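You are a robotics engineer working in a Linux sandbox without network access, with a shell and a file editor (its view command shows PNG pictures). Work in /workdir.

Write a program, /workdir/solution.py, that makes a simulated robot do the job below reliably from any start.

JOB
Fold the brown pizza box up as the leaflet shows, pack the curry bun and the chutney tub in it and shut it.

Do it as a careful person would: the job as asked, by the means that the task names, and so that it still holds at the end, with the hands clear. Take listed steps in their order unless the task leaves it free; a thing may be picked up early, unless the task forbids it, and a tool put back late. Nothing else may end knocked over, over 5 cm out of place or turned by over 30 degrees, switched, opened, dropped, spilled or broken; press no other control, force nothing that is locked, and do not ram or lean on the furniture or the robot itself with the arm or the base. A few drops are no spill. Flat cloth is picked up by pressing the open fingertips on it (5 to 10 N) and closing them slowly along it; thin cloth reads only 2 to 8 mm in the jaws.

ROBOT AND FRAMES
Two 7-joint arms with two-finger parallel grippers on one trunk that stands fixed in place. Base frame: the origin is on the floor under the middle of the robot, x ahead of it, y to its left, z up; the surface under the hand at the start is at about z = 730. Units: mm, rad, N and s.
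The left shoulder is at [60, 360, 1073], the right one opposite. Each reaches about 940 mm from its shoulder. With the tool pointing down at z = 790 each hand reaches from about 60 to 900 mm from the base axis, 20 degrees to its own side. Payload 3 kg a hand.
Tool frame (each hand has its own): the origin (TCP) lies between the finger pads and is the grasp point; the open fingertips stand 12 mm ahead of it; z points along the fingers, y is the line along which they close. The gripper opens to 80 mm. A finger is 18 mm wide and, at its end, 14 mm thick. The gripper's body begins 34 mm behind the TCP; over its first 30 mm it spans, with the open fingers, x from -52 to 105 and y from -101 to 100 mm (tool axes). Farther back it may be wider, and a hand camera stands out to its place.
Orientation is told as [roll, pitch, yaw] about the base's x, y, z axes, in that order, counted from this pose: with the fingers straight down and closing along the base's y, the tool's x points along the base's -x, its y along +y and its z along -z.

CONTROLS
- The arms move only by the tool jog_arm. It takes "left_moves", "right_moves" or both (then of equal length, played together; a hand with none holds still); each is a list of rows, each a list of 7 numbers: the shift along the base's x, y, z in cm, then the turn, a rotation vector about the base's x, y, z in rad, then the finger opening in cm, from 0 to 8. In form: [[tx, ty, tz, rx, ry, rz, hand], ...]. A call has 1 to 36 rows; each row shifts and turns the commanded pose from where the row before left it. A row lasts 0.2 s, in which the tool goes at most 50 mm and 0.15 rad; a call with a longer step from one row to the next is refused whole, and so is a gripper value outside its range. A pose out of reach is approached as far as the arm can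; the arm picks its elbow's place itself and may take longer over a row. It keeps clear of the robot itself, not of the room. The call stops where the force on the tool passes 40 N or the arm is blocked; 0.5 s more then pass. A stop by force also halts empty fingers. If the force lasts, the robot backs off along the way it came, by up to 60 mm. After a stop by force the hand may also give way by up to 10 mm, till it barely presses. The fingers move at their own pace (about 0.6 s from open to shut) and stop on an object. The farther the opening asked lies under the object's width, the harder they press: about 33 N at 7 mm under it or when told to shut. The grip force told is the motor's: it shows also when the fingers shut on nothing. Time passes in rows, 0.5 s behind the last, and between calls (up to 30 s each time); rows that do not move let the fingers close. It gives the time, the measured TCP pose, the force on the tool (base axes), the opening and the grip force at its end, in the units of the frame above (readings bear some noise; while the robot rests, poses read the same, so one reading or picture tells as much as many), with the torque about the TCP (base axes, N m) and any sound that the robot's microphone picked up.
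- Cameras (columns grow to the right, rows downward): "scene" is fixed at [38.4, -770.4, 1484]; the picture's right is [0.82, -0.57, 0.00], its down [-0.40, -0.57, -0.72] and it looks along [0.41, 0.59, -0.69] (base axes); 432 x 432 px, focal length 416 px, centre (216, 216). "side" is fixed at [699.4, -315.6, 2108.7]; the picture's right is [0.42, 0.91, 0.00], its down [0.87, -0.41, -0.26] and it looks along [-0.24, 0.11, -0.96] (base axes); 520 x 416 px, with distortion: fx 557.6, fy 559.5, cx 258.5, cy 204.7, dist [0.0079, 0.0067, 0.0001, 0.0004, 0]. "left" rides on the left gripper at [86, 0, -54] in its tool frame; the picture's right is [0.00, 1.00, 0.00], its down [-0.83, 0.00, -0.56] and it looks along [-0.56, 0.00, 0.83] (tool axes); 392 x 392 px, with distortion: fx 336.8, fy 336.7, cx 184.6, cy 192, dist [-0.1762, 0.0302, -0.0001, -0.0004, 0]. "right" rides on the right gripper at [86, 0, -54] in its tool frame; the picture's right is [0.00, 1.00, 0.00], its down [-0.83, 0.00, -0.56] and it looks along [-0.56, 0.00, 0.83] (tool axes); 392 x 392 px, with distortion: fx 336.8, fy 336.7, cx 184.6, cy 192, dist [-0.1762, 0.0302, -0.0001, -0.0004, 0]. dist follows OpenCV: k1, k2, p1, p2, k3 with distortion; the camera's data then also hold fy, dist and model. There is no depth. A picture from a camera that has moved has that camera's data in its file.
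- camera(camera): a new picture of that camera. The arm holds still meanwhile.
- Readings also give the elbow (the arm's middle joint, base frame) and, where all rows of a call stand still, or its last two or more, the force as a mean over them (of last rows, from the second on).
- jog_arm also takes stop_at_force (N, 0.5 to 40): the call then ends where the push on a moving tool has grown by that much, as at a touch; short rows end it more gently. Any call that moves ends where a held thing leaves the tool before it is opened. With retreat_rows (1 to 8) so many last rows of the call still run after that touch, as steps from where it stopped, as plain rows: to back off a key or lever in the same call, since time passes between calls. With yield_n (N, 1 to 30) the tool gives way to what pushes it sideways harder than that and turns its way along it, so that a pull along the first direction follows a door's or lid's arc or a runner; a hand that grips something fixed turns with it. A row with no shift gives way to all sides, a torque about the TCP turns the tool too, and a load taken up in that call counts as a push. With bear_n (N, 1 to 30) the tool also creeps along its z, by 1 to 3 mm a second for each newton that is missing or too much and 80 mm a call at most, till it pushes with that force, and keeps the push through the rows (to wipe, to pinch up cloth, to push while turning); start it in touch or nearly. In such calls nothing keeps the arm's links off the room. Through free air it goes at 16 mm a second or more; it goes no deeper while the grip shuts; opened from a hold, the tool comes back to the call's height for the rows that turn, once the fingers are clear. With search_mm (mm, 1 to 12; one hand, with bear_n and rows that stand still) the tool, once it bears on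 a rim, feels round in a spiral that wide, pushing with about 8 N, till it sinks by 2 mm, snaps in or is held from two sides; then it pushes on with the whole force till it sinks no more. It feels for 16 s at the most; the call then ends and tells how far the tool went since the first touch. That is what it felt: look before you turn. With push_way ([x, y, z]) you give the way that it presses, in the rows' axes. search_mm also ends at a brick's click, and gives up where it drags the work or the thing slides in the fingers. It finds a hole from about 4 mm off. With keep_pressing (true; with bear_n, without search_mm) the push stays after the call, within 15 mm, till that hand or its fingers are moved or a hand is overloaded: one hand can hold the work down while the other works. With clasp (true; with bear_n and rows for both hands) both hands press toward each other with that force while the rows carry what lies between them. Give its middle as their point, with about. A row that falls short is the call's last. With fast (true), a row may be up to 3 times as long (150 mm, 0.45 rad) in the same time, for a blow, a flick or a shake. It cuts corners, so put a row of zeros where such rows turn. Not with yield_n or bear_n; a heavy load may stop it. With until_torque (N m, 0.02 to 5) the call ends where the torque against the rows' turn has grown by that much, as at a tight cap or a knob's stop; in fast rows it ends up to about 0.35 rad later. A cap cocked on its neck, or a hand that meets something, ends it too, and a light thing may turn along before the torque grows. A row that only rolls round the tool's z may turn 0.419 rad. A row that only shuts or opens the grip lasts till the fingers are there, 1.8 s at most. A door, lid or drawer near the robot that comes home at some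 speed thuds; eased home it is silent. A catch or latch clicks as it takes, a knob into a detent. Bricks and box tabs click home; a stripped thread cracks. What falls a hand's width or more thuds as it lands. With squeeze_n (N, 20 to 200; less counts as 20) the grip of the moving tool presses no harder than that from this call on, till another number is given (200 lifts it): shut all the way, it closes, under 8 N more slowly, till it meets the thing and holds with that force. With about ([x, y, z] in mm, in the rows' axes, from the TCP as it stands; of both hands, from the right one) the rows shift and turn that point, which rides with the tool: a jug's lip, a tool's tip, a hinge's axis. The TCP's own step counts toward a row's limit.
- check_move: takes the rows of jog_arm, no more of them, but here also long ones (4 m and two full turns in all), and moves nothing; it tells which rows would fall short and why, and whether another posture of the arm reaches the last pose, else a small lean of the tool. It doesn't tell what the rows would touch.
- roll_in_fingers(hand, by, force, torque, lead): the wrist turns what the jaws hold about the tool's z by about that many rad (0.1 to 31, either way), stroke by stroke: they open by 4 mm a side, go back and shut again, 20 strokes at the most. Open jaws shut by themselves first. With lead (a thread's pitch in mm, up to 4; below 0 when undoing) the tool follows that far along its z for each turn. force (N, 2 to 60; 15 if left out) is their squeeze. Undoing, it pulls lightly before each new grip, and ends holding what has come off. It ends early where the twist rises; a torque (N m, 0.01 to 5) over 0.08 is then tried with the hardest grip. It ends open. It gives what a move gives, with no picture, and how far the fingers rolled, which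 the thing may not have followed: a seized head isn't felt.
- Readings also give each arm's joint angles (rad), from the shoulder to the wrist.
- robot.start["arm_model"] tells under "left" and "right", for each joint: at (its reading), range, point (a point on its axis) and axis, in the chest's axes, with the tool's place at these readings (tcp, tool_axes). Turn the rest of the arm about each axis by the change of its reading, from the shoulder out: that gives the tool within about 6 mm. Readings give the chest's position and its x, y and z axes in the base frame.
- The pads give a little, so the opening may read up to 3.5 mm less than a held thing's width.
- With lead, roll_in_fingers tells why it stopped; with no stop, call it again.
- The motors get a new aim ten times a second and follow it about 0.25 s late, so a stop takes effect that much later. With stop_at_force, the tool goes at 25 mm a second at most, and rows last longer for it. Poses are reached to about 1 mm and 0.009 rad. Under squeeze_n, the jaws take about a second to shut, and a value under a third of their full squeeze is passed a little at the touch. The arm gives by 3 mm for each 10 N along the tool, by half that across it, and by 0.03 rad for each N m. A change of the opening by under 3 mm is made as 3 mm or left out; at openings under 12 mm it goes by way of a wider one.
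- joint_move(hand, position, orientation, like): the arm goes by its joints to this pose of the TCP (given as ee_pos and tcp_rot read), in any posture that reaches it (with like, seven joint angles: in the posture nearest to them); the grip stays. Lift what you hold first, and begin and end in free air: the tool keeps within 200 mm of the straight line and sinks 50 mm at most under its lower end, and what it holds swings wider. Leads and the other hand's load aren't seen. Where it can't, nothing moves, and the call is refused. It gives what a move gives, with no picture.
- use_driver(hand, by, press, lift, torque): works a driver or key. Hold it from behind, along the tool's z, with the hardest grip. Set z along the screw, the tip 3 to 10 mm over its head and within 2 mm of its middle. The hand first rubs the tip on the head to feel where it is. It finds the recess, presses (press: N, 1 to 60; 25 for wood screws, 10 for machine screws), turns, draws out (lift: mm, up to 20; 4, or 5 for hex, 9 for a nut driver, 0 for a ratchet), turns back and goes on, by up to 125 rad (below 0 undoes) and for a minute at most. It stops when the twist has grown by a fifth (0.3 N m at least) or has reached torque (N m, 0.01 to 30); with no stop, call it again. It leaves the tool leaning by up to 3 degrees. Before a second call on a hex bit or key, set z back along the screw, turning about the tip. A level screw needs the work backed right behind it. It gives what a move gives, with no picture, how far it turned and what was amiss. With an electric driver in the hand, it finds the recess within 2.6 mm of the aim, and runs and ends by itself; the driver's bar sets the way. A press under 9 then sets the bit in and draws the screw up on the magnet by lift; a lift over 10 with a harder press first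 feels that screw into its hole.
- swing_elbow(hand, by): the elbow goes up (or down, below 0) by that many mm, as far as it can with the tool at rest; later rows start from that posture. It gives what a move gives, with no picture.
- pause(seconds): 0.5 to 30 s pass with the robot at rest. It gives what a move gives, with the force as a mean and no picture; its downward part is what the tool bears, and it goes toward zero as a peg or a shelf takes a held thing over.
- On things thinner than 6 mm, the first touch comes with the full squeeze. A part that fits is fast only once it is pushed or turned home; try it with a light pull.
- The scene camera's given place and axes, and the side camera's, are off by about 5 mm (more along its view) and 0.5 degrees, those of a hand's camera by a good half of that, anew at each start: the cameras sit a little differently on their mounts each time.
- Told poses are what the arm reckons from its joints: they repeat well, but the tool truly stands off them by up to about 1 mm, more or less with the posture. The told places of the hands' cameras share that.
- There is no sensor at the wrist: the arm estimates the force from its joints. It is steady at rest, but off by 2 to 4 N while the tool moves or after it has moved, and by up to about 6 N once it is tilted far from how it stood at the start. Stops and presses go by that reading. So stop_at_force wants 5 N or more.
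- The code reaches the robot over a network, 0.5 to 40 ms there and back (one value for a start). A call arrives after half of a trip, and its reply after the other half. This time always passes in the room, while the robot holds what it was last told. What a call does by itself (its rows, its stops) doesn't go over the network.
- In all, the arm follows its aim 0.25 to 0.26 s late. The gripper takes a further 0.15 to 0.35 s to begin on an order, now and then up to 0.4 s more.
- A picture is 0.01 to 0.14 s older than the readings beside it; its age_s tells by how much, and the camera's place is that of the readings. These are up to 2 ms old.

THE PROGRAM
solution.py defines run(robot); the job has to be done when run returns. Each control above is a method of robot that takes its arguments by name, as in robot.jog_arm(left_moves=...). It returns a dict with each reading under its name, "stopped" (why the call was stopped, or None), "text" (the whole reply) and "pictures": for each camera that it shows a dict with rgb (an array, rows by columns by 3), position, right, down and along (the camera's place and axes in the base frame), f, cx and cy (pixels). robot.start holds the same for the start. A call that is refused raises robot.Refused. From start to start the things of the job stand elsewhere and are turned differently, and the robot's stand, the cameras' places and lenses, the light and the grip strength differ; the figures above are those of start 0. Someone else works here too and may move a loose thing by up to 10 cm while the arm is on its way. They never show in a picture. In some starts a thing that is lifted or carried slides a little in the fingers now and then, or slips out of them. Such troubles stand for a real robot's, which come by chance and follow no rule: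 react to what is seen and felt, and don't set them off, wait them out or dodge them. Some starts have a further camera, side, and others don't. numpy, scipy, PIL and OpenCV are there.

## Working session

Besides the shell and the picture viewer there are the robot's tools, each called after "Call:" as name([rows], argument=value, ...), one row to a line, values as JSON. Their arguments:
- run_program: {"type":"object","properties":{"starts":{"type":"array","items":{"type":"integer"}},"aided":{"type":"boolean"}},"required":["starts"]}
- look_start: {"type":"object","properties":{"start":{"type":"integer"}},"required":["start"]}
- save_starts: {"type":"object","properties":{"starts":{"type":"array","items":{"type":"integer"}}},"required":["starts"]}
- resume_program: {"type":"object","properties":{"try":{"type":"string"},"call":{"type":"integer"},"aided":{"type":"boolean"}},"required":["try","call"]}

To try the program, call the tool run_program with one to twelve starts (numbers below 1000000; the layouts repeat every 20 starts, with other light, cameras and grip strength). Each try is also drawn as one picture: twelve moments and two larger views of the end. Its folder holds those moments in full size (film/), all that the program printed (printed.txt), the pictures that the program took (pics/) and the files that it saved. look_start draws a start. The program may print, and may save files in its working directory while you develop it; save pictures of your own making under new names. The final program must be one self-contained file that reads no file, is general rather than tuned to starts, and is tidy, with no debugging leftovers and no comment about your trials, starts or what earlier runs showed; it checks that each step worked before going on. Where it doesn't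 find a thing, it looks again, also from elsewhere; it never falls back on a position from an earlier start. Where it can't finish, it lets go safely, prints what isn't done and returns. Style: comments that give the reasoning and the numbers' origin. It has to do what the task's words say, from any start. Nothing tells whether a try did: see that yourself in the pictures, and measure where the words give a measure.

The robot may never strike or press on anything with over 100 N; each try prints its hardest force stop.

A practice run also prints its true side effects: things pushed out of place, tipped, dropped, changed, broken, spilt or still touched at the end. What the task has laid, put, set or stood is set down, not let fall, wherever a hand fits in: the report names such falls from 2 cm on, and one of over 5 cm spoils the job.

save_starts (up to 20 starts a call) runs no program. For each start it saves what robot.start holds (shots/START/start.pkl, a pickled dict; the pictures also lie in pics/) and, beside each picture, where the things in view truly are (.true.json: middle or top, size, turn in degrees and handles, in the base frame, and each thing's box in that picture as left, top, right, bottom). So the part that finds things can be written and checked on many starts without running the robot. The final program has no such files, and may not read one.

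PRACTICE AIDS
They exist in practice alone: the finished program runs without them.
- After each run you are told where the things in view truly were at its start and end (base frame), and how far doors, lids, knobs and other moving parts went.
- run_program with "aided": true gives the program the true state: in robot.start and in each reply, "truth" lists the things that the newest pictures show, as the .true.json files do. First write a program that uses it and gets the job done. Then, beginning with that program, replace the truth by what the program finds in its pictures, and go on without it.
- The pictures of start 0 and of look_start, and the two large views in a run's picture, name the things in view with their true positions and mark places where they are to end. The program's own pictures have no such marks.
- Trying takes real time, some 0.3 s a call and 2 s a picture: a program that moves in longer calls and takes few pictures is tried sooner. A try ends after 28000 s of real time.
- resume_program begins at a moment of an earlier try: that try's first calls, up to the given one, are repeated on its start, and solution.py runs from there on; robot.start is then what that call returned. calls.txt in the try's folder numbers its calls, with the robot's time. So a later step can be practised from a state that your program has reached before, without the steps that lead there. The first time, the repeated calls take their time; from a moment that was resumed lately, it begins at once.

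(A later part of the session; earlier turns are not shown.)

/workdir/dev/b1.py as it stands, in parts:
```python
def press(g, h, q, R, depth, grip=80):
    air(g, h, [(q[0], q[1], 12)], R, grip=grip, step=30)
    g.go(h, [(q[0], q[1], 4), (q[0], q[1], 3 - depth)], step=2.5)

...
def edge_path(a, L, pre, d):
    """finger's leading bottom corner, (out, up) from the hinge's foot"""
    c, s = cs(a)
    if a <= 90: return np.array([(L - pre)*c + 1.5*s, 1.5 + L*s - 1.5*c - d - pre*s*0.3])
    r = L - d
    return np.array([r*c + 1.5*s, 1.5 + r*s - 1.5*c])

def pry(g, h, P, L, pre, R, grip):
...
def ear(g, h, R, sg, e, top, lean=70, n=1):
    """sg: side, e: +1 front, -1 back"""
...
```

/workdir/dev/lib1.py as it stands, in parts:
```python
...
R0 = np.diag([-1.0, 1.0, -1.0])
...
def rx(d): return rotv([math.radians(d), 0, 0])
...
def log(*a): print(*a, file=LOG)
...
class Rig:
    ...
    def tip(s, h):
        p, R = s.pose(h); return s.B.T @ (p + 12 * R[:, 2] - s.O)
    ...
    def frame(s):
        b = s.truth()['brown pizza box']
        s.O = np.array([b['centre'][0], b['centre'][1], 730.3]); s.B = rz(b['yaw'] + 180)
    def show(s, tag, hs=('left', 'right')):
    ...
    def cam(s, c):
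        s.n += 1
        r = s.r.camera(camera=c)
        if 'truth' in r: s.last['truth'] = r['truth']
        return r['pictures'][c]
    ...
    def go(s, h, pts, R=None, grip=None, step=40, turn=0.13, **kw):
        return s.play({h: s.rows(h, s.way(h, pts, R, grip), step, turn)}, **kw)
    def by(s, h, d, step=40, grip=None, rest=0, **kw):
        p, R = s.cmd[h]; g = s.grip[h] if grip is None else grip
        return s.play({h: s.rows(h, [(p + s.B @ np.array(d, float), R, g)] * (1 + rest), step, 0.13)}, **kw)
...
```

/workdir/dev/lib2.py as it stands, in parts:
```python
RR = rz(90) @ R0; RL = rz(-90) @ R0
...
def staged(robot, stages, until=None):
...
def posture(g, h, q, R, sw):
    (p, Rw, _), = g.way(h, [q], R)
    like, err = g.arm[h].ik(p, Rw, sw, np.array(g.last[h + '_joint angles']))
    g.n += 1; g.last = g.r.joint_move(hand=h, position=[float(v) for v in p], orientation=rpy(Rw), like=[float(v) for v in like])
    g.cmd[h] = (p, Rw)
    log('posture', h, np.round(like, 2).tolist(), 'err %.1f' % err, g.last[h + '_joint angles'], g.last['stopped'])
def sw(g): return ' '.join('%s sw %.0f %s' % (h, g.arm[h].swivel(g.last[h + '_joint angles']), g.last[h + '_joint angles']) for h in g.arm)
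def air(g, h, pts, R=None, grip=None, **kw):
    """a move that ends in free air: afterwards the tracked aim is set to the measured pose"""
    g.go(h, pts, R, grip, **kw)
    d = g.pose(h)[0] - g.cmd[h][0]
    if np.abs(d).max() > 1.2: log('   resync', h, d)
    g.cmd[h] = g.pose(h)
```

```bash
cd /workdir; cat dev/lib2.py; cat dev/b1.py; cat dev/mk.py; cat lg; cat pv
```

```text
RR = rz(90) @ R0; RL = rz(-90) @ R0
def cs(a): return math.cos(math.radians(a)), math.sin(math.radians(a))
def save(g, name):
    pickle.dump({k: v for k, v in g.__dict__.items() if k not in ('r', 'last', 'arm')} | {'stage': name}, open(f'state_{name}.pkl', 'wb')); log('-- saved', name, g.n)
def staged(robot, stages, until=None):
    g = Rig(robot); on = STATE is None
    if STATE: g.__dict__.update(STATE); g.arm = {h: Arm(g.model, h) for h in ('left', 'right')}
    else: g.model = {'arm_model': robot.start['arm_model']}
    for f in stages:
        if on:
            f(g); save(g, f.__name__)
            if f.__name__ == until: break
        elif f.__name__ == STATE['stage']: on = True
    return g
def now(g, k):
    n = {v: a for a, v in SHORT.items()}[k]; return g.truth()['brown pizza box ' + n]['now']
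def lag(g, h):
    return g.tip(h) - g.ctip(h)
class Arm:
    def __init__(s, start, h):
        m = start['arm_model'][h]; s.h = h; s.sg = 1 if h == 'left' else -1
        s.at = np.array(m['at']); s.rng = np.array(m['range']); s.pt = np.array(m['point']) + [0, 0, 1073.]
        s.ax = np.array([unit(a) for a in m['axis']]); s.tcp = np.array(m['tcp']) + [0, 0, 1073.]; s.R = np.array(m['tool_axes']).T
    def fk(s, q):
        R = np.eye(3); t = np.zeros(3); P = []; A = []
        for i in range(7):
            P.append(R @ s.pt[i] + t); A.append(R @ s.ax[i])
            Ri = rotv(s.ax[i] * (q[i] - s.at[i])); t = t + R @ (s.pt[i] - Ri @ s.pt[i]); R = R @ Ri
        return R @ s.tcp + t, R @ s.R, np.array(P), np.array(A)
    def swivel(s, q):
        P = s.fk(q)[2]; n = unit(P[5] - P[0]); up = unit(np.array([0, 0, 1.]) - n * n[2]); out = np.cross(up, n) * s.sg
        e = P[3] - P[0]; return math.degrees(math.atan2(e @ out, e @ up))
    def ik(s, p, R, sw, q0):
        from scipy.optimize import least_squares
        def res(q):
            pp, RR_, _, _ = s.fk(q)
            return np.r_[pp - p, 300 * Rot.from_matrix(RR_ @ R.T).as_rotvec(), 2 * (s.swivel(q) - sw)]
        r = least_squares(res, np.clip(q0, s.rng[:, 0] + .06, s.rng[:, 1] - .06), bounds=(s.rng[:, 0] + .05, s.rng[:, 1] - .05))
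        return r.x, np.abs(r.fun).max()
def rpy(R): return [float(v) for v in Rot.from_matrix(R @ R0.T).as_euler('xyz')]
def posture(g, h, q, R, sw):
    (p, Rw, _), = g.way(h, [q], R)
    like, err = g.arm[h].ik(p, Rw, sw, np.array(g.last[h + '_joint angles']))
    g.n += 1; g.last = g.r.joint_move(hand=h, position=[float(v) for v in p], orientation=rpy(Rw), like=[float(v) for v in like])
    g.cmd[h] = (p, Rw)
    log('posture', h, np.round(like, 2).tolist(), 'err %.1f' % err, g.last[h + '_joint angles'], g.last['stopped'])
def sw(g): return ' '.join('%s sw %.0f %s' % (h, g.arm[h].swivel(g.last[h + '_joint angles']), g.last[h + '_joint angles']) for h in g.arm)
def air(g, h, pts, R=None, grip=None, **kw):
    """a move that ends in free air: afterwards the tracked aim is set to the measured pose"""
    g.go(h, pts, R, grip, **kw)
    d = g.pose(h)[0] - g.cmd[h][0]
    if np.abs(d).max() > 1.2: log('   resync', h, d)
    g.cmd[h] = g.pose(h)
def press(g, h, q, R, depth, grip=80):
    air(g, h, [(q[0], q[1], 12)], R, grip=grip, step=30)
    g.go(h, [(q[0], q[1], 4), (q[0], q[1], 3 - depth)], step=2.5)

def begin(g):
    g.frame()
    posture(g, 'right', (0,-120,150), RR, 55)
    posture(g, 'left', (0,150,150), RL, 35)
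    g.cam('left'); g.cam('right')

def edge_path(a, L, pre, d):
    """finger's leading bottom corner, (out, up) from the hinge's foot"""
    c, s = cs(a)
    if a <= 90: return np.array([(L - pre)*c + 1.5*s, 1.5 + L*s - 1.5*c - d - pre*s*0.3])
    r = L - d
    return np.array([r*c + 1.5*s, 1.5 + r*s - 1.5*c])

def pry(g, h, P, L, pre, R, grip):
    air(g, h, [P((L+7,8))], R, grip=grip, step=30); g.go(h, [P((L+6,-2))], step=2.5)
    dz = g.tip(h)[2] - P((0,0))[2]
    Q = lambda q: P(q) + [0, 0, dz]
    for k in range(5):
        g.go(h, [Q((L+6,0.8)), Q((L-3.5,0.8)), Q((L-3.5,-2.5)), Q((L-pre,-2.5))], step=3); g.show('bite %.1f' % dz, [h])
        g.go(h, [Q(edge_path(a,L,pre+a/20,2.5)) for a in range(6,49,7)], step=8); g.show('lift', [h])
        f = np.linalg.norm(g.force(h)); l = np.linalg.norm(lag(g, h))
        g.go(h, [Q((L+6,35)), Q((L+6,6))], step=15); g.show('rest f %.1f lag %.1f' % (f, l), [])
        if f > 3.5 and l > 1.5: break
        pre += 1
    return Q

def sides(g):
    press(g, 'right', (0,-55), RR, 10); g.show('press')
    for sg, k in ((1,'Ls'),(-1,'Rs')):
        R = ry(2.5*sg) @ RL
        def P(q): return np.array([sg*(86.4 + q[0] - 39.5), 58, q[1] + 2.3])
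        g.go('left', [P((55,80))], R, grip=80)
        P = pry(g, 'left', P, 43.4, 10, R, 80); g.frame()
        g.go('left', [P((48,2)), P((40,2))], step=10)
        g.go('left', [P(edge_path(a,43.4,5,10)) for a in range(20,91,10)] + [P(edge_path(a,43.4,0,10)) for a in (100,110,120,128)], step=6); g.show('over')
        for i in range(2):
            g.frame()
            cyc = [P(edge_path(a,43.4,0,10)) for a in (95,65,50,65,95,120,128)]
            g.go('left', cyc*4, step=30); g.show('cycles')
        g.go('left', [P((5,34)), P((30,34)), P((30,80))], step=20); g.show('rest')

def ear(g, h, R, sg, e, top, lean=70, n=1):
    """sg: side, e: +1 front, -1 back"""
    c, s = cs(lean)
    def P(phi, r=36, gap=0):
        cp, sp = cs(phi)
        hinge = np.array([86.4 + 30*c/s, 88])
        d = np.array([-sp, cp]); nn = np.array([cp, sp])
        q = hinge + r*d + (14*abs(cp) + 9*abs(sp) + 1.5 + gap)*nn
        return np.array([sg*q[0], e*q[1], 24 + 8*sp*c/0.34])
    air(g, h, [P(0,gap=16)+[0,0,50]], R, grip=0)
    g.go(h, [P(0,gap=16)] + [P(a) for a in range(0, top+1, 15)], step=15); g.show(f'ear {top}', [h])
    if n > 1: g.go(h, [P(a) for a in (top-30, top-60, top-80, top-60, top-30, top)]*(n-1), step=30); g.show('cycles', [h])
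    g.go(h, [P(a) for a in range(top-15, 44, -15)] + [P(45,gap=10), P(45,gap=10)+[0,0,40]], step=20); g.show('ear rest', [h])

def back_ears(g):
    g.frame()
    g.go('left', [(0,112,80)], RL); press(g, 'left', (0,112), RL, 8); g.show('left holds')
    g.go('right', [(0,-55,70),(0,-130,80)], RR)
    ear(g, 'right', RR, 1, -1, 150, n=3); ear(g, 'right', RR, -1, -1, 150)

def pinch_side(g, sg, v, depth):
    air(g, 'right', [(sg*90,v,75),(sg*90,v,9)], RR, grip=80, step=25)
    g.go('right', [(sg*90,v,2)], step=2.5); z = g.tip('right')[2]
    g.go('right', [(sg*86.4,v,z+0.6)], step=2.5)
    g.by('right', (0,0,0), grip=0, rest=4, squeeze_n=35); g.show('pinched %.1f' % g.last['right_opening'])
    if depth: g.by('right', (0,0,-depth), step=2); g.show('pressed', ['right'])

def prop(g):
    g.frame()
    g.go('right', [(0,-120,150)], RR, grip=80); posture(g, 'right', (80,-80,150), RR, 55)
    pinch_side(g, 1, -45, 7)

def front_ears(g):
    g.frame()
    g.go('left', [(0,112,70),(0,160,80)], RL)
    ear(g, 'left', RL, 1, 1, 105, lean=88); ear(g, 'left', RL, -1, 1, 105)
    g.go('left', [(0,200,80)], RL); g.show('ears done')

def fw_lift(g):
    g.frame(); g.cam('left'); h = 'left'
    def P(q): return np.array([62, 91.7 + q[0] + 9, q[1]])
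    L = 93.3
    air(g, h, [P((L+7,8))], RL, grip=0, step=30); g.go(h, [P((L+6,-2))], step=2.5)
    for k in range(4):
        g.go(h, [P((L+6,0.8)), P((L-3,0.8)), P((L-3,-2.5)), P((L-6,-2.5))], step=3); g.show('bite')
        def arc(a):
            c, s = cs(a); r = L - 6.5 - a/12 - k*0.5
            return P((r*c, r*s - 2))
        g.go(h, [arc(a) for a in (3,6,10,14,18,22,27,32)], step=8); g.show('lift', [h])
        f = np.linalg.norm(g.force(h)); l = np.linalg.norm(lag(g, h)); log('f %.1f lag %.1f' % (f, l))
        if now(g,'wt') + now(g,'fw') > 20: break
        g.go(h, [P((L+6,45)), P((L+6,6))], step=15)
    for aa in ((38,44),(50,57),(64,72),(80,88),(96,104)):
        g.go(h, [arc(a) for a in aa], step=10); g.show(f'arc {aa[-1]}', [h])
    g.go(h, [arc(90), P((70,75)), P((95,90))], step=20); g.show('rest')

def fw_up(g):
    g.frame()
    g.go('left', [(0,215,100)], R0, grip=30); air(g, 'left', [(0,215,52)])
    for q in ((140,55),(120,66),(100,74),(85,76),(74,71),(66,64),(61,57),(58,52)):
        g.go('left', [(0, q[0] + 29, q[1])], step=8); g.show(f'roof {q}', ['left'])

def side2(g):
    g.frame()
    g.by('right', (0,0,6), step=3); g.by('right', (0,0,0), grip=80, rest=2); g.go('right', [(90,-45,75)]); g.show('let go')
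    pinch_side(g, -1, -45, 0)
    g.go('left', [(0, 55 + 29, 45)], step=4); g.show('roof down')
    g.cam('side'); g.cam('right'); g.cam('left')

def run(robot):
    staged(robot, [begin, sides, back_ears, prop, front_ears, fw_lift, fw_up, side2])
"""mk.py body.py [run stage]: builds solution.py; with a run and a stage it embeds the state saved there."""
import sys, base64, glob, pickle
src = open('dev/lib1.py').read() + open('dev/lib2.py').read()
if len(sys.argv) > 2:
    d = glob.glob(f'runs/{sys.argv[2]}*')[0]
    b = open(f'{d}/state_{sys.argv[3]}.pkl', 'rb').read()
    print('resume', d[5:], 'call', pickle.loads(b)['n'])
    src += f'STATE = pickle.loads(__import__("base64").b64decode({base64.b64encode(b)!r}))\n'
else: src += 'STATE = None\n'
open('solution.py', 'w').write(src + open(sys.argv[1]).read())
#!/bin/bash
d=$(ls -d /workdir/runs/* | tail -1); echo $d; sed -E "s/ box\[[ 0.-]{0,2}[01]\.[0-9]? +-?[01]\.[0-9]? +0.7\] 17[67].0//; ${1:-}" $d/log.txt; grep -A12 Traceback $d/printed.txt
#!/usr/bin/env python3
"""pv [run] n [size]: the last n pictures of a run side by side in tmp/a.png"""
import sys,glob
from PIL import Image
a=sys.argv[1:]
d=sorted(glob.glob('/workdir/runs/*'))[-1]
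if len(a[0])==3: d=glob.glob(f'/workdir/runs/{a[0]}*')[0]; a=a[1:]
n=int(a[0]); s=int(a[1]) if len(a)>1 else 560
fs=sorted(glob.glob(d+'/pics/*.png'))[-n:]
c=min(n,max(1,1700//s)); W=Image.new('RGB',(s*c,s*((n+c-1)//c)))
for i,f in enumerate(fs):
    im=Image.open(f); k=s/max(im.size)
    W.paste(im.resize((int(im.size[0]*k),int(im.size[1]*k)),Image.LANCZOS),((i%c)*s,(i//c)*s))
W.save('/workdir/tmp/a.png'); print([f.split('/')[-1] for f in fs])
```

View /workdir/start0/pics/000_scene.png

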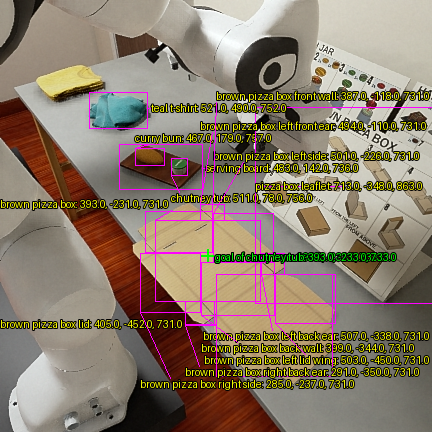

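```bash
cd /workdir; ls tmp | head -50; ls start0 start0/pics; cat runs/025_start4/log.txt | cut -c1-220; cat runs/017_start4/log.txt | cut -c1-220 | tail -30
```

```text
a.png
b.png
r.py
r020.png
r022.png
s0.png
scenes0.png
scenes1.png
tab.py
top.py
start0:
pics

start0/pics:
000_left.json
000_left.png
000_right.json
000_right.png
000_scene.json
000_scene.png
000_side.json
000_side.png
posture right [1.81, -0.96, -1.64, 2.41, -1.18, 1.09, -0.56] err 0.0 [1.817, -0.922, -1.649, 2.412, -1.15, 1.058, -0.571] None
[43] pinched 2.6: L[  0.9 111.4   2.6] F[-1.6  1.2 15.9] R[ 86.7 -44.9   5.7] F[0.8 0.1 2.9] box[1.  0.1 0.7] 177/0 Ls=90 Rs=62 Lbe=78 Rbe=76
[44] pressed: R[ 86.8 -44.9   5.7] F[-3.2 -3.5 21.6] box[1.  0.1 0.7] 177/0 Ls=90 Rs=62 Lbe=78 Rbe=76
-- saved prop 44
[47] ear 105: L[49.3 91.9 24.8] F[-0.9  2.3 -1.6] box[0.  0.  0.7] 177/0 Ls=90 Rs=62 Lbe=78 Rbe=76
[48] ear rest: L[ 81.8 132.6  64.8] F[ 0.2  0.2 -1.3] box[0.  0.  0.7] 177/0 Ls=90 Rs=62 Lbe=78 Rbe=76
[50] ear 105: L[-59.6  92.   31.7] F[-1.4  1.  -1.1] box[0.  0.  0.7] 177/0 Ls=90 Rs=78 Rfe=110 Lbe=78 Rbe=76
[51] ear rest: L[-91.6 132.7  69.6] F[-1.4  0.2 -0.9] box[0.  0.  0.7] 177/0 Ls=90 Rs=67 Rfe=54 Lbe=78 Rbe=76
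[52] ears done: L[ -0.8 199.6  78.9] F[-1.6 -0.5 -0.9] R[ 86.7 -44.3   5.4] F[-2.9 -1.9 21.7] box[0.  0.  0.7] 177/0 Ls=90 Rs=67 Rfe=54 Lbe=78 Rbe=76
-- saved front_ears 52
[56] bite: L[ 63.  193.7   0.1] F[-5.4 16.5  9.6] R[ 87.  -44.8   5.3] F[-1.3 -3.  20.7] box[1.  0.1 0.7] 177/0 Ls=90 Rs=67 Lfe=52 Rfe=54 Lbe=78 Rbe=76
[57] lift: L[ 62.3 171.3  42.7] F[-0.7 -0.2 -1.8] box[ 1.1 -1.9  0.7] 177/0 Ls=90 Rs=67 Lfe=52 Rfe=54 Lbe=78 Rbe=76 fw=1 wt=1 iw=1
f 1.9 lag 0.9
[59] bite: L[ 62.4 192.7   0. ] F[-6.2 15.6 10.9] R[ 87.7 -45.9   5.4] F[-0.2 -4.3 20.3] box[ 1.1 -0.9  0.7] 177/0 Ls=90 Rs=67 Lfe=52 Rfe=54 Lbe=78 Rbe=76 wt=1 iw=1
[60] lift: L[ 62.5 172.8  41.9] F[0.  3.5 0. ] box[ 1.1 -1.9  0.7] 177/0 Ls=89 Rs=67 Lfe=52 Rfe=54 Lbe=78 Rbe=76 fw=5 wt=35 iw=15
f 3.5 lag 1.4
[61] arc 44: L[ 61.9 159.9  55.6] F[-1.   0.1 -1.1] box[ 1.1 -1.9  0.7] 177/0 Ls=90 Rs=67 Lfe=52 Rfe=54 Lbe=78 Rbe=76 wt=16 iw=-1
[62] arc 57: L[ 61.6 144.4  66.8] F[-0.8  0.1 -0.6] box[ 1.1 -1.9  0.7] 177/0 Ls=90 Rs=67 Lfe=52 Rfe=54 Lbe=78 Rbe=76 wt=16 iw=-1
[63] arc 72: L[ 61.7 125.1  74.6] F[ 0.7 -0.1 -0.7] box[ 1.1 -1.9  0.7] 177/0 Ls=90 Rs=67 Lfe=52 Rfe=54 Lbe=78 Rbe=76 wt=16 iw=-1
[64] arc 88: L[ 61.3 102.6  76.9] F[-1.1 -0.1 -1.1] box[ 1.1 -1.9  0.7] 177/0 Ls=90 Rs=67 Lfe=52 Rfe=54 Lbe=78 Rbe=76 wt=16 iw=-1
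[65] arc 104: L[60.8 81.3 73. ] F[-0.8  0.6 -1.4] box[ 1.1 -1.9  0.7] 177/0 Ls=90 Rs=67 Lfe=52 Rfe=54 Lbe=78 Rbe=76 wt=16 iw=-1
[66] rest: L[ 61.2 194.6  89.9] F[-0.9  0.1 -1.5] R[ 87.7 -46.    5. ] F[-0.5 -4.4 20.1] box[ 1.1 -0.9  0.7] 177/0 Ls=90 Rs=67 Lfe=52 Rfe=54 Lbe=78 Rbe=76 wt=16 iw=-1
-- saved fw_lift 66
[69] roof (140, 55): L[ -0.1 168.3  55.2] F[-0.3  1.2 -1.5] box[0.  0.  0.7] 177/0 Ls=90 Rs=67 Lfe=52 Rfe=54 Lbe=78 Rbe=76 wt=16 iw=-1
[70] roof (120, 66): L[ -0.9 149.3  66.3] F[-0.2 -0.4 -1.3] box[0.  0.  0.7] 177/0 Ls=90 Rs=67 Lfe=52 Rfe=54 Lbe=78 Rbe=76 wt=16 iw=-1
[71] roof (100, 74): L[ -0.7 128.9  74.1] F[-1.2  0.4 -0.4] box[0.  0.  0.7] 177/0 Ls=90 Rs=67 Lfe=52 Rfe=54 Lbe=78 Rbe=76 wt=16 iw=-1
[72] roof (85, 76): L[ -0.6 114.   76.2] F[-1.7  1.2 -1.6] box[0.  0.  0.7] 177/0 Ls=90 Rs=67 Lfe=52 Rfe=54 Lbe=78 Rbe=76 wt=16 iw=-1
[73] roof (74, 71): L[ -0.3 102.9  71.5] F[-0.9  0.6 -0.2] box[0.  0.  0.7] 177/0 Ls=90 Rs=67 Lfe=52 Rfe=54 Lbe=78 Rbe=76 wt=16 iw=-1
[74] roof (66, 64): L[-0.4 95.1 64.4] F[-0.7  0.3 -0.4] box[0.  0.  0.7] 177/0 Ls=90 Rs=67 Lfe=52 Rfe=54 Lbe=78 Rbe=76 wt=16 iw=-1
[75] roof (61, 57): L[-0.4 90.3 57.1] F[-0.4 -0.1  0.7] box[0.  0.  0.7] 177/0 Ls=90 Rs=67 Lfe=52 Rfe=54 Lbe=78 Rbe=76 wt=16 iw=-1
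[76] roof (58, 52): L[-0.3 87.1 52.1] F[-0.   0.1 -0.2] box[0.  0.  0.7] 177/0 Ls=90 Rs=67 Lfe=52 Rfe=54 Lbe=78 Rbe=76 wt=16 iw=-1
-- saved fw_up 76
[79] let go: L[ 0.1 87.  52. ] F[ 0.3 -0.3 -0.8] R[ 90.3 -45.1  75.4] F[-0.5 -0.6 -0.8] box[-1.1  0.9  0.7] 177/0 Ls=66 Rs=67 Lfe=52 Rfe=54 Lbe=78 Rbe=76 wt=16 iw=-1
!! stop stopped in row 6 (left hand): the force on the tool passed its limit at 52 N (the readings
!! stop stopped in row 23 (right hand): the force on the tool passed its limit at 40 N (the readin
!! stop stopped in row 21 (right hand): the force on the tool passed its limit at 42 N (the readin
[83] pinched 0.0: L[-50.   80.   37.5] F[-1.4  0.  -0.5] R[-64.6 -50.8  46.8] F[-0.2 -0.8 -0.2] box[-1.1  0.9  0.7] 177/0 Ls=66 Rs=67 Lfe=52 Rfe=54 Lbe=78 Rbe=76 wt=16 iw=-1
[84] roof down: L[-19.2  77.2  42.6] F[-39.3  -0.6  -4.1] R[-52.  -50.5  49.5] F[37.7  1.   2.6] box[-1.1  0.9  0.7] 177/0 Ls=66 Rs=67 Lfe=52 Rfe=54 Lbe=78 Rbe=76 wt=16 iw=-1
-- saved side2 87
[23] over: L[-30.3  57.3  33.2] F[-9.3  1.9  4.7] R[  1.6 -54.8   2.6] F[ 2.9 -0.2 28. ] box[1.  0.1 0.7] 177/0 Ls=65 Rs=119
[24] cycles: L[-30.8  57.5  33.8] F[-10.7   3.3   2.6] R[  0.6 -54.8   2.6] F[ 2.3 -0.2 28.4] box[0.  0.  0.7] 177/0 Ls=65 Rs=119
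[25] cycles: L[-30.3  57.4  34.2] F[-12.    2.6   6.2] R[  0.6 -54.8   2.6] F[ 2.4 -0.6 28.8] box[0.  0.  0.7] 177/0 Ls=65 Rs=119
[26] rest: L[-76.3  58.   83.8] F[-0.1 -0.4 -1.6] R[  0.6 -54.8   2.7] F[ 1.9 -1.  28.5] box[0.  0.  0.7] 177/0 Ls=65 Rs=67
-- saved sides 26
[30] left holds: L[ 1.5 70.   2.8] F[-1.   1.2  8.5] R[  -0.  -129.9   79.6] F[-0.3 -0.5  0.7] box[-1.  -0.1  0.7] 177/0 Ls=65 Rs=67
[32] ear 120: R[ 57.5 -84.6  33. ] F[ 1.2 -1.5  0. ] box[-0.9 -1.1  0.7] 177/0 Ls=70 Rs=67 Lbe=122
[33] ear rest: R[  87.2 -132.3   72.1] F[ 0.1 -1.1 -0.7] box[-0.9 -1.1  0.7] 177/0 Ls=62 Rs=67 Lbe=62
!! short right row 11 (row 11: the arm would meet the other arm; short by 7.0 mm and 0.0 rad)
[35] ear 120: R[ -63.3 -104.2   34. ] F[-1.7 -1.   0.5] box[ 0.1 -1.   0.7] 177/0 Ls=62 Rs=80 Lbe=62 Rbe=85
[36] ear rest: R[ -88.  -131.6   72.5] F[ 0.5 -1.1  0. ] box[ 0.1 -1.   0.7] 177/0 Ls=62 Rs=67 Lbe=62 Rbe=43
-- saved back_ears 36
posture right [1.38, -0.96, -1.48, 2.69, -1.21, 1.06, -0.65] err 0.0 [1.374, -0.902, -1.477, 2.698, -1.166, 1.014, -0.675] None
[41] right holds: L[  0.5 160.1  82.1] F[-0.7 -0.2  0.1] R[ -0.1 -55.4   2.9] F[-2.9 -6.2 20.2] box[-1.  -0.1  0.7] 177/0 Ls=62 Rs=67 Lbe=62 Rbe=43
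[43] ear 105: L[60.  92.2 35.5] F[-0.4  1.2 -0.6] box[0.  0.  0.7] 177/0 Ls=77 Rs=67 Lfe=109 Lbe=62 Rbe=43
[44] ear rest: L[ 87.9 132.4  74.6] F[-0.4  0.4 -1.4] box[0.  0.  0.7] 177/0 Ls=64 Rs=67 Lfe=54 Lbe=62 Rbe=43
[46] ear 105: L[-59.   92.6  35.7] F[-1.   2.4 -0.3] box[0.  0.  0.7] 177/0 Ls=64 Rs=79 Lfe=54 Rfe=105 Lbe=62 Rbe=43
[47] ear rest: L[-86.7 132.8  74.5] F[-0.7 -0.1  0. ] box[0.  0.  0.7] 177/0 Ls=64 Rs=66 Lfe=54 Rfe=51 Lbe=61 Rbe=43
[50] ears done: L[  0.8 200.3 122.2] F[-0.5  0.1 -0.4] R[  0.3 -54.9   2.9] F[-2.5 -5.2 21.1] box[0.  0.  0.7] 177/0 Ls=64 Rs=66 Lfe=54 Rfe=51 Lbe=61 Rbe=43
-- saved front_ears 50
[53] pre: L[  1.1 190.9   0. ] F[-2.2 15.5  7. ] R[  0.4 -55.2   2.9] F[-1.5 -6.1 20. ] box[0.  0.  0.7] 177/0 Ls=64 Rs=66 Lfe=54 Rfe=51 Lbe=61 Rbe=43
[54] lift 15: L[  1.6 186.4  22. ] F[-0.8  8.9 -0.2] box[ 0.1 -1.   0.7] 177/0 Ls=64 Rs=66 Lfe=54 Rfe=51 Lbe=61 Rbe=43 fw=8 wt=8 iw=8
[55] lift 30: L[  1.5 176.4  43.9] F[ 0.6  4.4 -0.4] box[ 0.1 -1.   0.7] 177/0 Ls=64 Rs=66 Lfe=54 Rfe=51 Lbe=61 Rbe=43 fw=20 wt=12 iw=11
[56] lift 45: L[  0.7 162.   63.5] F[-1.6  4.2  0.7] box[ 0.1 -1.   0.7] 177/0 Ls=63 Rs=62 Lfe=55 Rfe=54 Lbe=61 Rbe=43 fw=36 wt=11 iw=10
[57] rest: L[  1.  188.9   6.7] F[-1.   5.2  0.3] box[0.  0.  0.7] 177/0 Ls=63 Rs=62 Lfe=54 Rfe=51 Lbe=61 Rbe=43 fw=11
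[58] up 30: L[  1.2 180.   32.1] F[-1.6  8.8  2. ] box[0.  0.  0.7] 177/0 Ls=63 Rs=62 Lfe=54 Rfe=51 Lbe=61 Rbe=43 fw=23 wt=6 iw=5
[59] up 50: L[  1.2 159.8  56.6] F[-2.   4.8  0.6] box[ 0.1 -1.   0.7] 177/0 Ls=62 Rs=60 Lfe=55 Rfe=54 Lbe=61 Rbe=43 fw=37 wt=13 iw=12
[60] up 70: L[  1.1 132.8  72.3] F[-0.9  3.   1.8] box[0.  0.  0.7] 177/0 Ls=58 Rs=58 Lfe=70 Rfe=70 Lbe=61 Rbe=43 fw=58 wt=12 iw=11
[61] up 90: L[  0.5 103.   77.7] F[-0.7  1.  -1.3] box[0.  0.  0.7] 177/0 Ls=58 Rs=58 Lfe=86 Rfe=86 Lbe=61 Rbe=43 fw=83 wt=8 iw=6
-- saved fw_lift 63
```

```bash
cd /workdir; python3 - <<'E'
s=open('dev/b1.py').read()
i=s.index('def fw_lift'); 
s=s[:i]+'''def swing(g, h, c, R, a0, a1, base, step=7):
    """waypoints of the tip pose `base`=(q,Rq) turned about the u line through c"""
    n = max(1, int(abs(a1-a0)/step + .99)); q, Rq = base; c = np.array(c, float)
    return [(c + rx(a) @ (q - c), rx(a) @ Rq) for a in np.linspace(a0, a1, n+1)[1:]]

def fw_tip(g):
    g.frame()
    g.go('left', [(0,330,200)], RL)
    q = g.tip('right') + [0,0,-1.0]
    g.go('right', [q], RR, step=3)
    a0 = 0
    for a in (-20,-35,-50,-65):
        g.go('right', swing(g,'right',(0,91.7,0),RR,a0,a,(q,RR))); a0 = a; g.show(f'tip {a}', ['right'])
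    g.cam('scene')
    g.go('right', swing(g,'right',(0,91.7,0),RR,a0,0,(q,RR))); g.show('back', ['right'])
    g.by('right', (0,0,-5), step=2); g.show('pressed', ['right']); log(sw(g))

def run(robot):
    staged(robot, [begin, sides, back_ears, prop, front_ears, fw_tip])
'''
open('dev/b2.py','w').write(s)
E
python3 dev/mk.py dev/b2.py 025 front_ears
```

```text
resume 025_start4 call 52
```

Call:
resume_program(try="025_start4", call=52, aided=true)

```text
start 4: the program ran to its end; ended at 134 s after 9 calls; force stops 0; side effects: bun box left side is still touched; picture: runs/026_start4/film.png
truly, at the start (base frame, mm): brown pizza box middle [441.0, -192.0, 731.0], turned 177.0 degrees; curry bun middle [603.0, 105.0, 757.0], turned 141.0 degrees; brown pizza box inside top [441.0, -194.0, 733.0], turned 177.0 degrees; chutney tub middle [672.0, 191.0, 756.0], turned 141.0 degrees; serving board middle [628.0, 136.0, 736.0], turned 141.0 degrees; pizza box leaflet middle [787.0, -308.0, 863.0], turned -98.0 degrees; brown pizza box left back ear middle [543.0, -310.0, 731.0], turned to 0.0 degrees (shut 90.0, open 0.0); brown pizza box left lid wing middle [528.0, -421.0, 731.0], turned to 0.0 degrees (shut 90.0, open 0.0); brown pizza box back wall middle [435.0, -305.0, 731.0], turned to -0.0 degrees (shut 90.0, open 0.0); brown pizza box lid middle [430.0, -413.0, 731.0], turned to 0.0 degrees (shut 90.0, open 0.0); brown pizza box left side middle [549.0, -198.0, 731.0], turned to 0.0 degrees (shut 90.0, open 0.0); brown pizza box inner wall middle [449.0, -30.0, 731.0], turned to 0.0 degrees (shut 90.0, open 0.0); brown pizza box left front ear middle [554.0, -82.0, 731.0], turned to -0.0 degrees (shut 90.0, open 0.0); brown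 pizza box wall top middle [448.0, -54.0, 731.0], turned to -0.0 degrees (shut 90.0, open 0.0); teal t-shirt middle [571.0, 490.0, 752.0], its own corners (two of the hem, then the upper outer ends) [[521.0, 467.0, 733.0], [576.0, 496.0, 732.0], [604.0, 428.0, 731.0], [528.0, 605.0, 731.0]], the middle of its top edge [617.0, 525.0, 732.0], 22% lying open; brown pizza box lid flap middle [424.0, -517.0, 731.0], turned to 0.0 degrees (shut 90.0, open 0.0)
truly, at the end (base frame, mm): brown pizza box middle [444.0, -192.0, 731.0], turned 177.0 degrees; curry bun middle [603.0, 105.0, 757.0], turned 141.0 degrees; brown pizza box inside top [444.0, -194.0, 733.0], turned 177.0 degrees; chutney tub middle [672.0, 191.0, 756.0], turned 141.0 degrees; brown pizza box left side middle [531.0, -197.0, 753.0], turned to 89.6 degrees (shut 90.0, open 0.0); brown pizza box left back ear middle [502.0, -288.0, 753.0], turned to 78.2 degrees (shut 90.0, open 0.0); brown pizza box back wall middle [439.0, -305.0, 731.0], turned to 0.2 degrees (shut 90.0, open 0.0); brown pizza box right back ear middle [366.0, -283.0, 761.0], turned to 75.6 degrees (shut 90.0, open 0.0); brown pizza box left lid wing middle [532.0, -421.0, 732.0], turned to 0.0 degrees (shut 90.0, open 0.0); brown pizza box front wall middle [450.0, -79.0, 732.0], turned to 0.7 degrees (shut 90.0, open 0.0); brown pizza box right side middle [349.0, -187.0, 751.0], turned to 66.5 degrees (shut 90.0, open 0.0); brown pizza box lid middle [433.0, -413.0, 732.0], turned to -0.1 degrees (shut 90.0, open 0.0); brown pizza box wall top middle [451.0, -54.0, 733.0], turned to 6.3 degrees (shut 90.0, open 0.0); brown pizza box right front ear middle [375.0, -84.0, 760.0], turned to 53.4 degrees (shut 90.0, open 0.0); brown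 pizza box inner wall middle [453.0, -30.0, 736.0], turned to 1.3 degrees (shut 90.0, open 0.0); brown pizza box right lid wing middle [335.0, -411.0, 732.0], turned to 0.1 degrees (shut 90.0, open 0.0)
truly, parts that move: brown pizza box left back ear turns from 90 (shut) to 0 (open) degrees: 0 at the start, 0 to 78.3 on the way, 78.2 at the end; brown pizza box left lid wing turns from 90 (shut) to 0 (open) degrees: 0 at the start, 0 to 0 on the way, 0 at the end; brown pizza box back wall turns from 90 (shut) to 0 (open) degrees: -0 at the start, -25.5 to 2.1 on the way, 0.2 at the end; brown pizza box lid turns from 90 (shut) to 0 (open) degrees: 0 at the start, -13.8 to 0.1 on the way, -0.1 at the end; brown pizza box left side turns from 90 (shut) to 0 (open) degrees: 0 at the start, 0 to 89.9 on the way, 89.6 at the end; brown pizza box inner wall turns from 90 (shut) to 0 (open) degrees: 0 at the start, 0 to 13.6 on the way, 1.3 at the end; brown pizza box left front ear turns from 90 (shut) to 0 (open) degrees: -0 at the start, -0 to 105.6 on the way, 51.8 at the end; brown pizza box wall top turns from 90 (shut) to 0 (open) degrees: -0 at the start, -0 to 20.5 on the way, 6.3 at the end
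```

```bash
cd /workdir; ./lg; ./pv 1 700
```

```text
/workdir/runs/026_start4
[55] tip -20: R[ 86.6 -34.3  51. ] F[-0.1  0.8 -1.2] box[ 0.6  8.  34.7] 177/16 Ls=89 Rs=67 Lfe=52 Rfe=54 Lbe=78 Rbe=76 fw=5 wt=6 iw=5 bw=-2 lid=-1
[56] tip -35: R[ 87.  -16.6  82.1] F[-0.7 -1.3  0.4] box[ 0.7 24.1 58.7] 178/24 Ls=89 Rs=67 Lfe=52 Rfe=54 Lbe=78 Rbe=76 fw=5 wt=7 iw=6 bw=-2 lid=-1
[57] tip -50: R[ 86.5   8.2 108.3] F[ 1.3  0.7 -0.2] box[ 0.6 46.1 78.7] 178/31 Ls=89 Rs=67 Lfe=52 Rfe=54 Lbe=78 Rbe=76 fw=5 wt=8 iw=7 bw=-2 lid=-1
[58] tip -65: R[ 86.7  36.8 125.9] F[1.7 1.8 3.7] box[-1.5 67.  89.7] 179/43 Ls=86 Rs=67 Lfe=53 Rfe=54 Lbe=78 Rbe=76 fw=9 wt=20 iw=14 bw=-26 lid=-14
[60] back: R[ 86.7 -45.5   6.8] F[0.3 1.5 6.2] box[0.  0.  4.7] 177/2 Ls=90 Rs=66 Lfe=52 Rfe=53 Lbe=78 Rbe=76 fw=1 wt=6 iw=1 bw=2
[61] pressed: R[ 86.8 -45.3   5. ] F[-0.7  1.7 13.5] Ls=90 Rs=66 Lfe=52 Rfe=53 Lbe=78 Rbe=76 fw=1 wt=6 iw=1
left sw 26 [-1.187, 0.45, 1.676, 2.475, -0.632, 0.831, -0.661] right sw 77 [2.0, -1.449, -1.895, 2.272, -1.682, 1.236, -0.391]
-- saved fw_tip 61
['084_scene.png']
```

```bash
cd /workdir; python3 - <<'E'
s=open('dev/b1.py').read()
i=s.index('def pinch_side'); 
s=s[:i]+'''def RB(lean=15): return rx(lean) @ RR
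def pinch_side(g, sg, v, depth):
    R = RB()
    air(g, 'right', [(sg*92,v,75),(sg*92,v,14)], R, grip=80, step=25)
    g.go('right', [(sg*92,v,9), (sg*86.4,v,9)], step=3)
    g.by('right', (0,0,0), grip=0, rest=4, squeeze_n=35); g.show('pinched %.1f' % g.last['right_opening'])
    if depth: g.by('right', (0,0,-depth), step=2); g.show('pressed', ['right'])

def front_ears(g):
    g.frame()
    g.go('left', [(0,112,70),(0,160,80)], RL)
    g.go('right', [(0,-120,150)], RR, grip=80); posture(g, 'right', (0,-80,150), RR, 55)
    press(g, 'right', (0,-55), RR, 8); g.frame()
    ear(g, 'left', RL, 1, 1, 105); ear(g, 'left', RL, -1, 1, 105)
    g.go('left', [(0,200,80)], RL); g.show('ears done')

def fw_lift(g):
    g.frame(); h = 'left'; L = 90.3
    def P(q): return np.array([0, 91.7 + q[0] + 9, q[1]])
    P = pry(g, h, P, L, 6, RL, 0)
    g.go(h, [P((L+6,2)), P((L-3,2))], step=10)
    g.go(h, [P(edge_path(a,L,3,15)) for a in range(20,91,10)], step=10); g.show('up 90', [h])
    g.go(h, [P(edge_path(a,L,3,15)) for a in (100,110)], step=10); g.show('up 110', [h])
    g.go(h, [P(edge_path(a,L,3,15)) for a in (90,70,50)] + [P((100,70))], step=20); g.show('rest')

def prop(g):
    g.frame()
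    g.go('right', [(0,-55,75)], RR, grip=80)
    pinch_side(g, 1, -65, 7)

def fw_up(g):
    g.frame()
    g.go('left', [(0,215,100)], R0, grip=30); air(g, 'left', [(0,215,45)])
    for q in ((140,50),(120,62),(100,72),(85,76),(74,71),(66,64),(61,57),(58,52)):
        g.go('left', [(0, q[0] + 29, q[1])], step=8); g.show(f'roof {q}', ['left'])

def side2(g):
    g.frame()
    g.by('right', (0,0,6), step=3); g.by('right', (0,0,0), grip=80, rest=2); g.by('right', (0,0,65)); g.show('let go')
    pinch_side(g, -1, -65, 0)
    g.go('left', [(0, 55 + 29, 45)], step=4); g.show('roof down')
    g.cam('side'); g.cam('right'); g.cam('left')

def run(robot):
    staged(robot, [begin, sides, back_ears, front_ears, fw_lift, prop, fw_up, side2], 'fw_up')
'''
open('dev/b2.py','w').write(s)
E
python3 dev/mk.py dev/b2.py 020 back_ears
```

```text
resume 020_start4 call 37
```

Call:
resume_program(try="020_start4", call=37, aided=true)

```text
start 4: the program ran to its end; ended at 166 s after 39 calls; force stops 0; side effects: bun box inner is still touched; bun box left side is still touched; picture: runs/027_start4/film.png
truly, at the start (base frame, mm): brown pizza box middle [441.0, -192.0, 731.0], turned 177.0 degrees; curry bun middle [603.0, 105.0, 757.0], turned 141.0 degrees; brown pizza box inside top [441.0, -194.0, 733.0], turned 177.0 degrees; chutney tub middle [672.0, 191.0, 756.0], turned 141.0 degrees; serving board middle [628.0, 136.0, 736.0], turned 141.0 degrees; pizza box leaflet middle [787.0, -308.0, 863.0], turned -98.0 degrees; brown pizza box left back ear middle [543.0, -310.0, 731.0], turned to 0.0 degrees (shut 90.0, open 0.0); brown pizza box left lid wing middle [528.0, -421.0, 731.0], turned to 0.0 degrees (shut 90.0, open 0.0); brown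 pizza box back wall middle [435.0, -305.0, 731.0], turned to -0.0 degrees (shut 90.0, open 0.0); brown pizza box lid middle [430.0, -413.0, 731.0], turned to 0.0 degrees (shut 90.0, open 0.0); brown pizza box left side middle [549.0, -198.0, 731.0], turned to 0.0 degrees (shut 90.0, open 0.0); brown pizza box inner wall middle [449.0, -30.0, 731.0], turned to 0.0 degrees (shut 90.0, open 0.0); brown pizza box left front ear middle [554.0, -82.0, 731.0], turned to -0.0 degrees (shut 90.0, open 0.0); brown pizza box wall top middle [448.0, -54.0, 731.0], turned to -0.0 degrees (shut 90.0, open 0.0); teal t-shirt middle [571.0, 490.0, 752.0], its own corners (two of the hem, then the upper outer ends) [[521.0, 467.0, 733.0], [576.0, 496.0, 732.0], [604.0, 428.0, 731.0], [528.0, 605.0, 731.0]], the middle of its top edge [617.0, 525.0, 732.0], 22% lying open; brown pizza box lid flap middle [424.0, -517.0, 731.0], turned to 0.0 degrees (shut 90.0, open 0.0)
truly, at the end (base frame, mm): brown pizza box middle [444.0, -192.0, 731.0], turned 177.0 degrees; curry bun middle [603.0, 105.0, 757.0], turned 141.0 degrees; chutney tub middle [672.0, 191.0, 756.0], turned 141.0 degrees; brown pizza box wall top middle [448.0, -104.0, 776.0], turned to 62.6 degrees (shut 90.0, open 0.0); brown pizza box inner wall middle [447.0, -127.0, 783.0], turned to 12.0 degrees (shut 90.0, open 0.0); brown pizza box left back ear middle [503.0, -289.0, 753.0], turned to 76.5 degrees (shut 90.0, open 0.0); brown pizza box front wall middle [449.0, -101.0, 753.0], turned to 90.8 degrees (shut 90.0, open 0.0); brown pizza box left side middle [531.0, -196.0, 753.0], turned to 89.5 degrees (shut 90.0, open 0.0); brown pizza box left front ear middle [508.0, -107.0, 753.0], turned to 90.3 degrees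 (shut 90.0, open 0.0); brown pizza box right front ear middle [375.0, -115.0, 759.0], turned to 124.5 degrees (shut 90.0, open 0.0); brown pizza box back wall middle [439.0, -305.0, 732.0], turned to 0.3 degrees (shut 90.0, open 0.0); brown pizza box right side middle [351.0, -187.0, 752.0], turned to 70.9 degrees (shut 90.0, open 0.0); brown pizza box left lid wing middle [532.0, -420.0, 732.0], turned to 0.0 degrees (shut 90.0, open 0.0); brown pizza box lid middle [434.0, -413.0, 732.0], turned to -0.3 degrees (shut 90.0, open 0.0); brown pizza box right lid wing middle [335.0, -411.0, 732.0], turned to 0.0 degrees (shut 90.0, open 0.0); pizza box leaflet middle [787.0, -308.0, 863.0], turned -98.0 degrees
truly, parts that move: brown pizza box left back ear turns from 90 (shut) to 0 (open) degrees: 0 at the start, 0 to 78.3 on the way, 76.5 at the end; brown pizza box left lid wing turns from 90 (shut) to 0 (open) degrees: 0 at the start, 0 to 0 on the way, 0 at the end; brown pizza box back wall turns from 90 (shut) to 0 (open) degrees: -0 at the start, -0.1 to 0.3 on the way, 0.3 at the end; brown pizza box lid turns from 90 (shut) to 0 (open) degrees: 0 at the start, -0.3 to 0.1 on the way, -0.3 at the end; brown pizza box left side turns from 90 (shut) to 0 (open) degrees: 0 at the start, 0 to 89.5 on the way, 89.5 at the end; brown pizza box inner wall turns from 90 (shut) to 0 (open) degrees: 0 at the start, 0 to 13.8 on the way, 12 at the end; brown pizza box left front ear turns from 90 (shut) to 0 (open) degrees: -0 at the start, -0 to 110 on the way, 90.3 at the end; brown pizza box wall top turns from 90 (shut) to 0 (open) degrees: -0 at the start, -0 to 62.6 on the way, 62.6 at the end
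```

```bash
cd /workdir; ./lg 's/Lbe=7. Rbe=7.//'
```

```text
/workdir/runs/027_start4
posture right [1.61, -0.96, -1.51, 2.65, -1.2, 1.07, -0.47] err 0.0 [1.602, -0.901, -1.504, 2.658, -1.169, 1.018, -0.489] None
[44] ear 105: L[58.2 91.4 32.1] F[ 0.1  1.3 -1.1] Ls=76 Rs=62 Lfe=110 
[45] ear rest: L[ 90.3 132.5  69.6] F[-0.7 -0.6 -0.4] Ls=65 Rs=62 Lfe=54 
[47] ear 105: L[-58.3  91.9  32. ] F[-0.7  2.  -0.3] Ls=65 Rs=78 Lfe=54 Rfe=108 
[48] ear rest: L[-91.6 132.9  69.6] F[-1.  -0.1  0. ] Ls=65 Rs=67 Lfe=54 Rfe=54 
[49] ears done: L[ -0.  199.1  80.5] F[-1.  -0.5 -1.8] R[  1.2 -55.1   2.6] F[-3.1 -5.8 24.7] Ls=65 Rs=67 Lfe=54 Rfe=54 
-- saved front_ears 49
[52] bite 0.0: L[  0.4 190.9   0.1] F[-3.9 14.9  8.4] Ls=65 Rs=67 Lfe=54 Rfe=54 
[53] lift: L[ -0.8 157.1  63.5] F[-0.1  0.8 -1.2] Ls=65 Rs=67 Lfe=54 Rfe=54  wt=1 iw=1
[54] rest f 1.4 lag 1.0: Ls=65 Rs=67 Lfe=54 Rfe=54  wt=1 iw=1
[55] bite 0.0: L[ -0.7 190.7   0.2] F[-6.3 15.8  8.9] Ls=65 Rs=67 Lfe=54 Rfe=54  wt=1 iw=1
[56] lift: L[  0.1 157.9  63.9] F[-1.   4.7  1.5] Ls=65 Rs=67 Lfe=54 Rfe=54  fw=30 wt=24 iw=13
[57] rest f 5.0 lag 2.1: Ls=65 Rs=67 Lfe=54 Rfe=54  fw=9 wt=7
[59] up 90: L[ -0.8 102.7  76.4] F[-1.1  1.9 -0.7] Ls=58 Rs=59 Lfe=84 Rfe=84  fw=80 wt=16 iw=6
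[60] up 110: L[-0.4 77.7 73.3] F[-1.2  3.   1.4] Ls=59 Rs=60 Lfe=110 Rfe=110  fw=99 wt=16 iw=6
[61] rest: L[ -0.  201.2  70.7] F[-0.5  0.5 -1.2] R[  1.9 -56.2   2.7] F[-0.1 -5.  24.3] Ls=59 Rs=60 Lfe=61 Rfe=62  fw=46 wt=9 iw=1
-- saved fw_lift 61
[65] pinched 2.6: L[ -1.3 201.4  69.8] F[-0.4  0.3 -0.7] R[ 86.1 -65.3  10. ] F[-0.1  0.4  1.2] Ls=89 Rs=60 Lfe=85 Rfe=56  fw=38 wt=8 iw=1
[66] pressed: R[ 86.3 -65.2   9.9] F[-3.3 -1.9 17.8] Ls=89 Rs=60 Lfe=85 Rfe=56  fw=38 wt=8 iw=1
-- saved prop 66
   resync left [-1.5  0.8 -0.1]
[69] roof (140, 50): L[  0.8 169.9  53.7] F[-2.9  8.1  9.9] Ls=89 Rs=60 Lfe=85 Rfe=56  fw=36 wt=25 iw=14
[70] roof (120, 62): L[  0.9 149.5  64.4] F[-2.3  4.6  7.2] Ls=89 Rs=59 Lfe=86 Rfe=65  fw=51 wt=28 iw=12
[71] roof (100, 72): L[  0.7 128.9  71.4] F[-0.6  1.4 -2.3] Ls=89 Rs=59 Lfe=89 Rfe=82  fw=76 wt=16 iw=4
[72] roof (85, 76): L[ -0.1 113.9  75.8] F[-0.8  1.8 -0.4] Ls=89 Rs=59 Lfe=89 Rfe=92  fw=88 wt=15 iw=4
[73] roof (74, 71): L[  0.6 102.8  72. ] F[-1.5  3.9  2.4] Ls=89 Rs=59 Lfe=90 Rfe=100  fw=91 wt=25 iw=9
[74] roof (66, 64): L[ 0.2 94.9 65.6] F[-3.5  4.1  4.5] Ls=89 Rs=61 Lfe=90 Rfe=109  fw=91 wt=40 iw=12
[75] roof (61, 57): L[ 0.5 89.9 58.2] F[-3.7  6.2  4.7] Ls=89 Rs=66 Lfe=90 Rfe=119  fw=91 wt=56 iw=12
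[76] roof (58, 52): L[ 0.5 87.5 54.4] F[-2.   7.4  8. ] Ls=90 Rs=71 Lfe=90 Rfe=124  fw=91 wt=63 iw=12
-- saved fw_up 76
```

```bash
cd /workdir; python3 - <<'E'
s=open('dev/b2.py').read()
i=s.index('def side2'); 
s=s[:i]+'''def unpinch(g):
    g.by('right', (0,0,7), step=3); g.by('right', (0,0,0), grip=80, rest=2); g.by('right', (0,0,60))

def side2(g):
    g.frame()
    unpinch(g); g.show('let go')
    pinch_side(g, -1, -65, 0)
    g.go('left', [(0, 83, 45)], step=4); g.show('roof down', ['left'])

def inner(g):
    for q in ((81,38),(80,30),(80,20),(80,10)):
        g.go('left', [(0,)+q], step=4); g.show(f'in {q}', ['left'])
    g.by('right', (0,0,0), grip=80, rest=2); g.by('right', (0,0,60)); g.show('let go')
    for G in (22,16,9):
        g.go('left', [(0,94.2-G/2,10)]*3, grip=G, squeeze_n=30); g.show(f'G {G} {g.last["left_opening"]}', ['left'])
    log(g.last['text'][-400:])
    g.by('left', (0,0,0), grip=30, rest=2); g.by('left', (0,0,80)); g.show('open')
    g.go('right', [(0,-200,200)], RR); g.go('left', [(0,60,180)], R0, grip=80)
    g.cam('side'); g.cam('right'); g.cam('left')

def run(robot):
    staged(robot, [begin, sides, back_ears, front_ears, fw_lift, prop, fw_up, side2, inner])
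'''
open('dev/b2.py','w').write(s)
E
python3 dev/mk.py dev/b2.py 027 fw_up
```

```text
resume 027_start4 call 76
```

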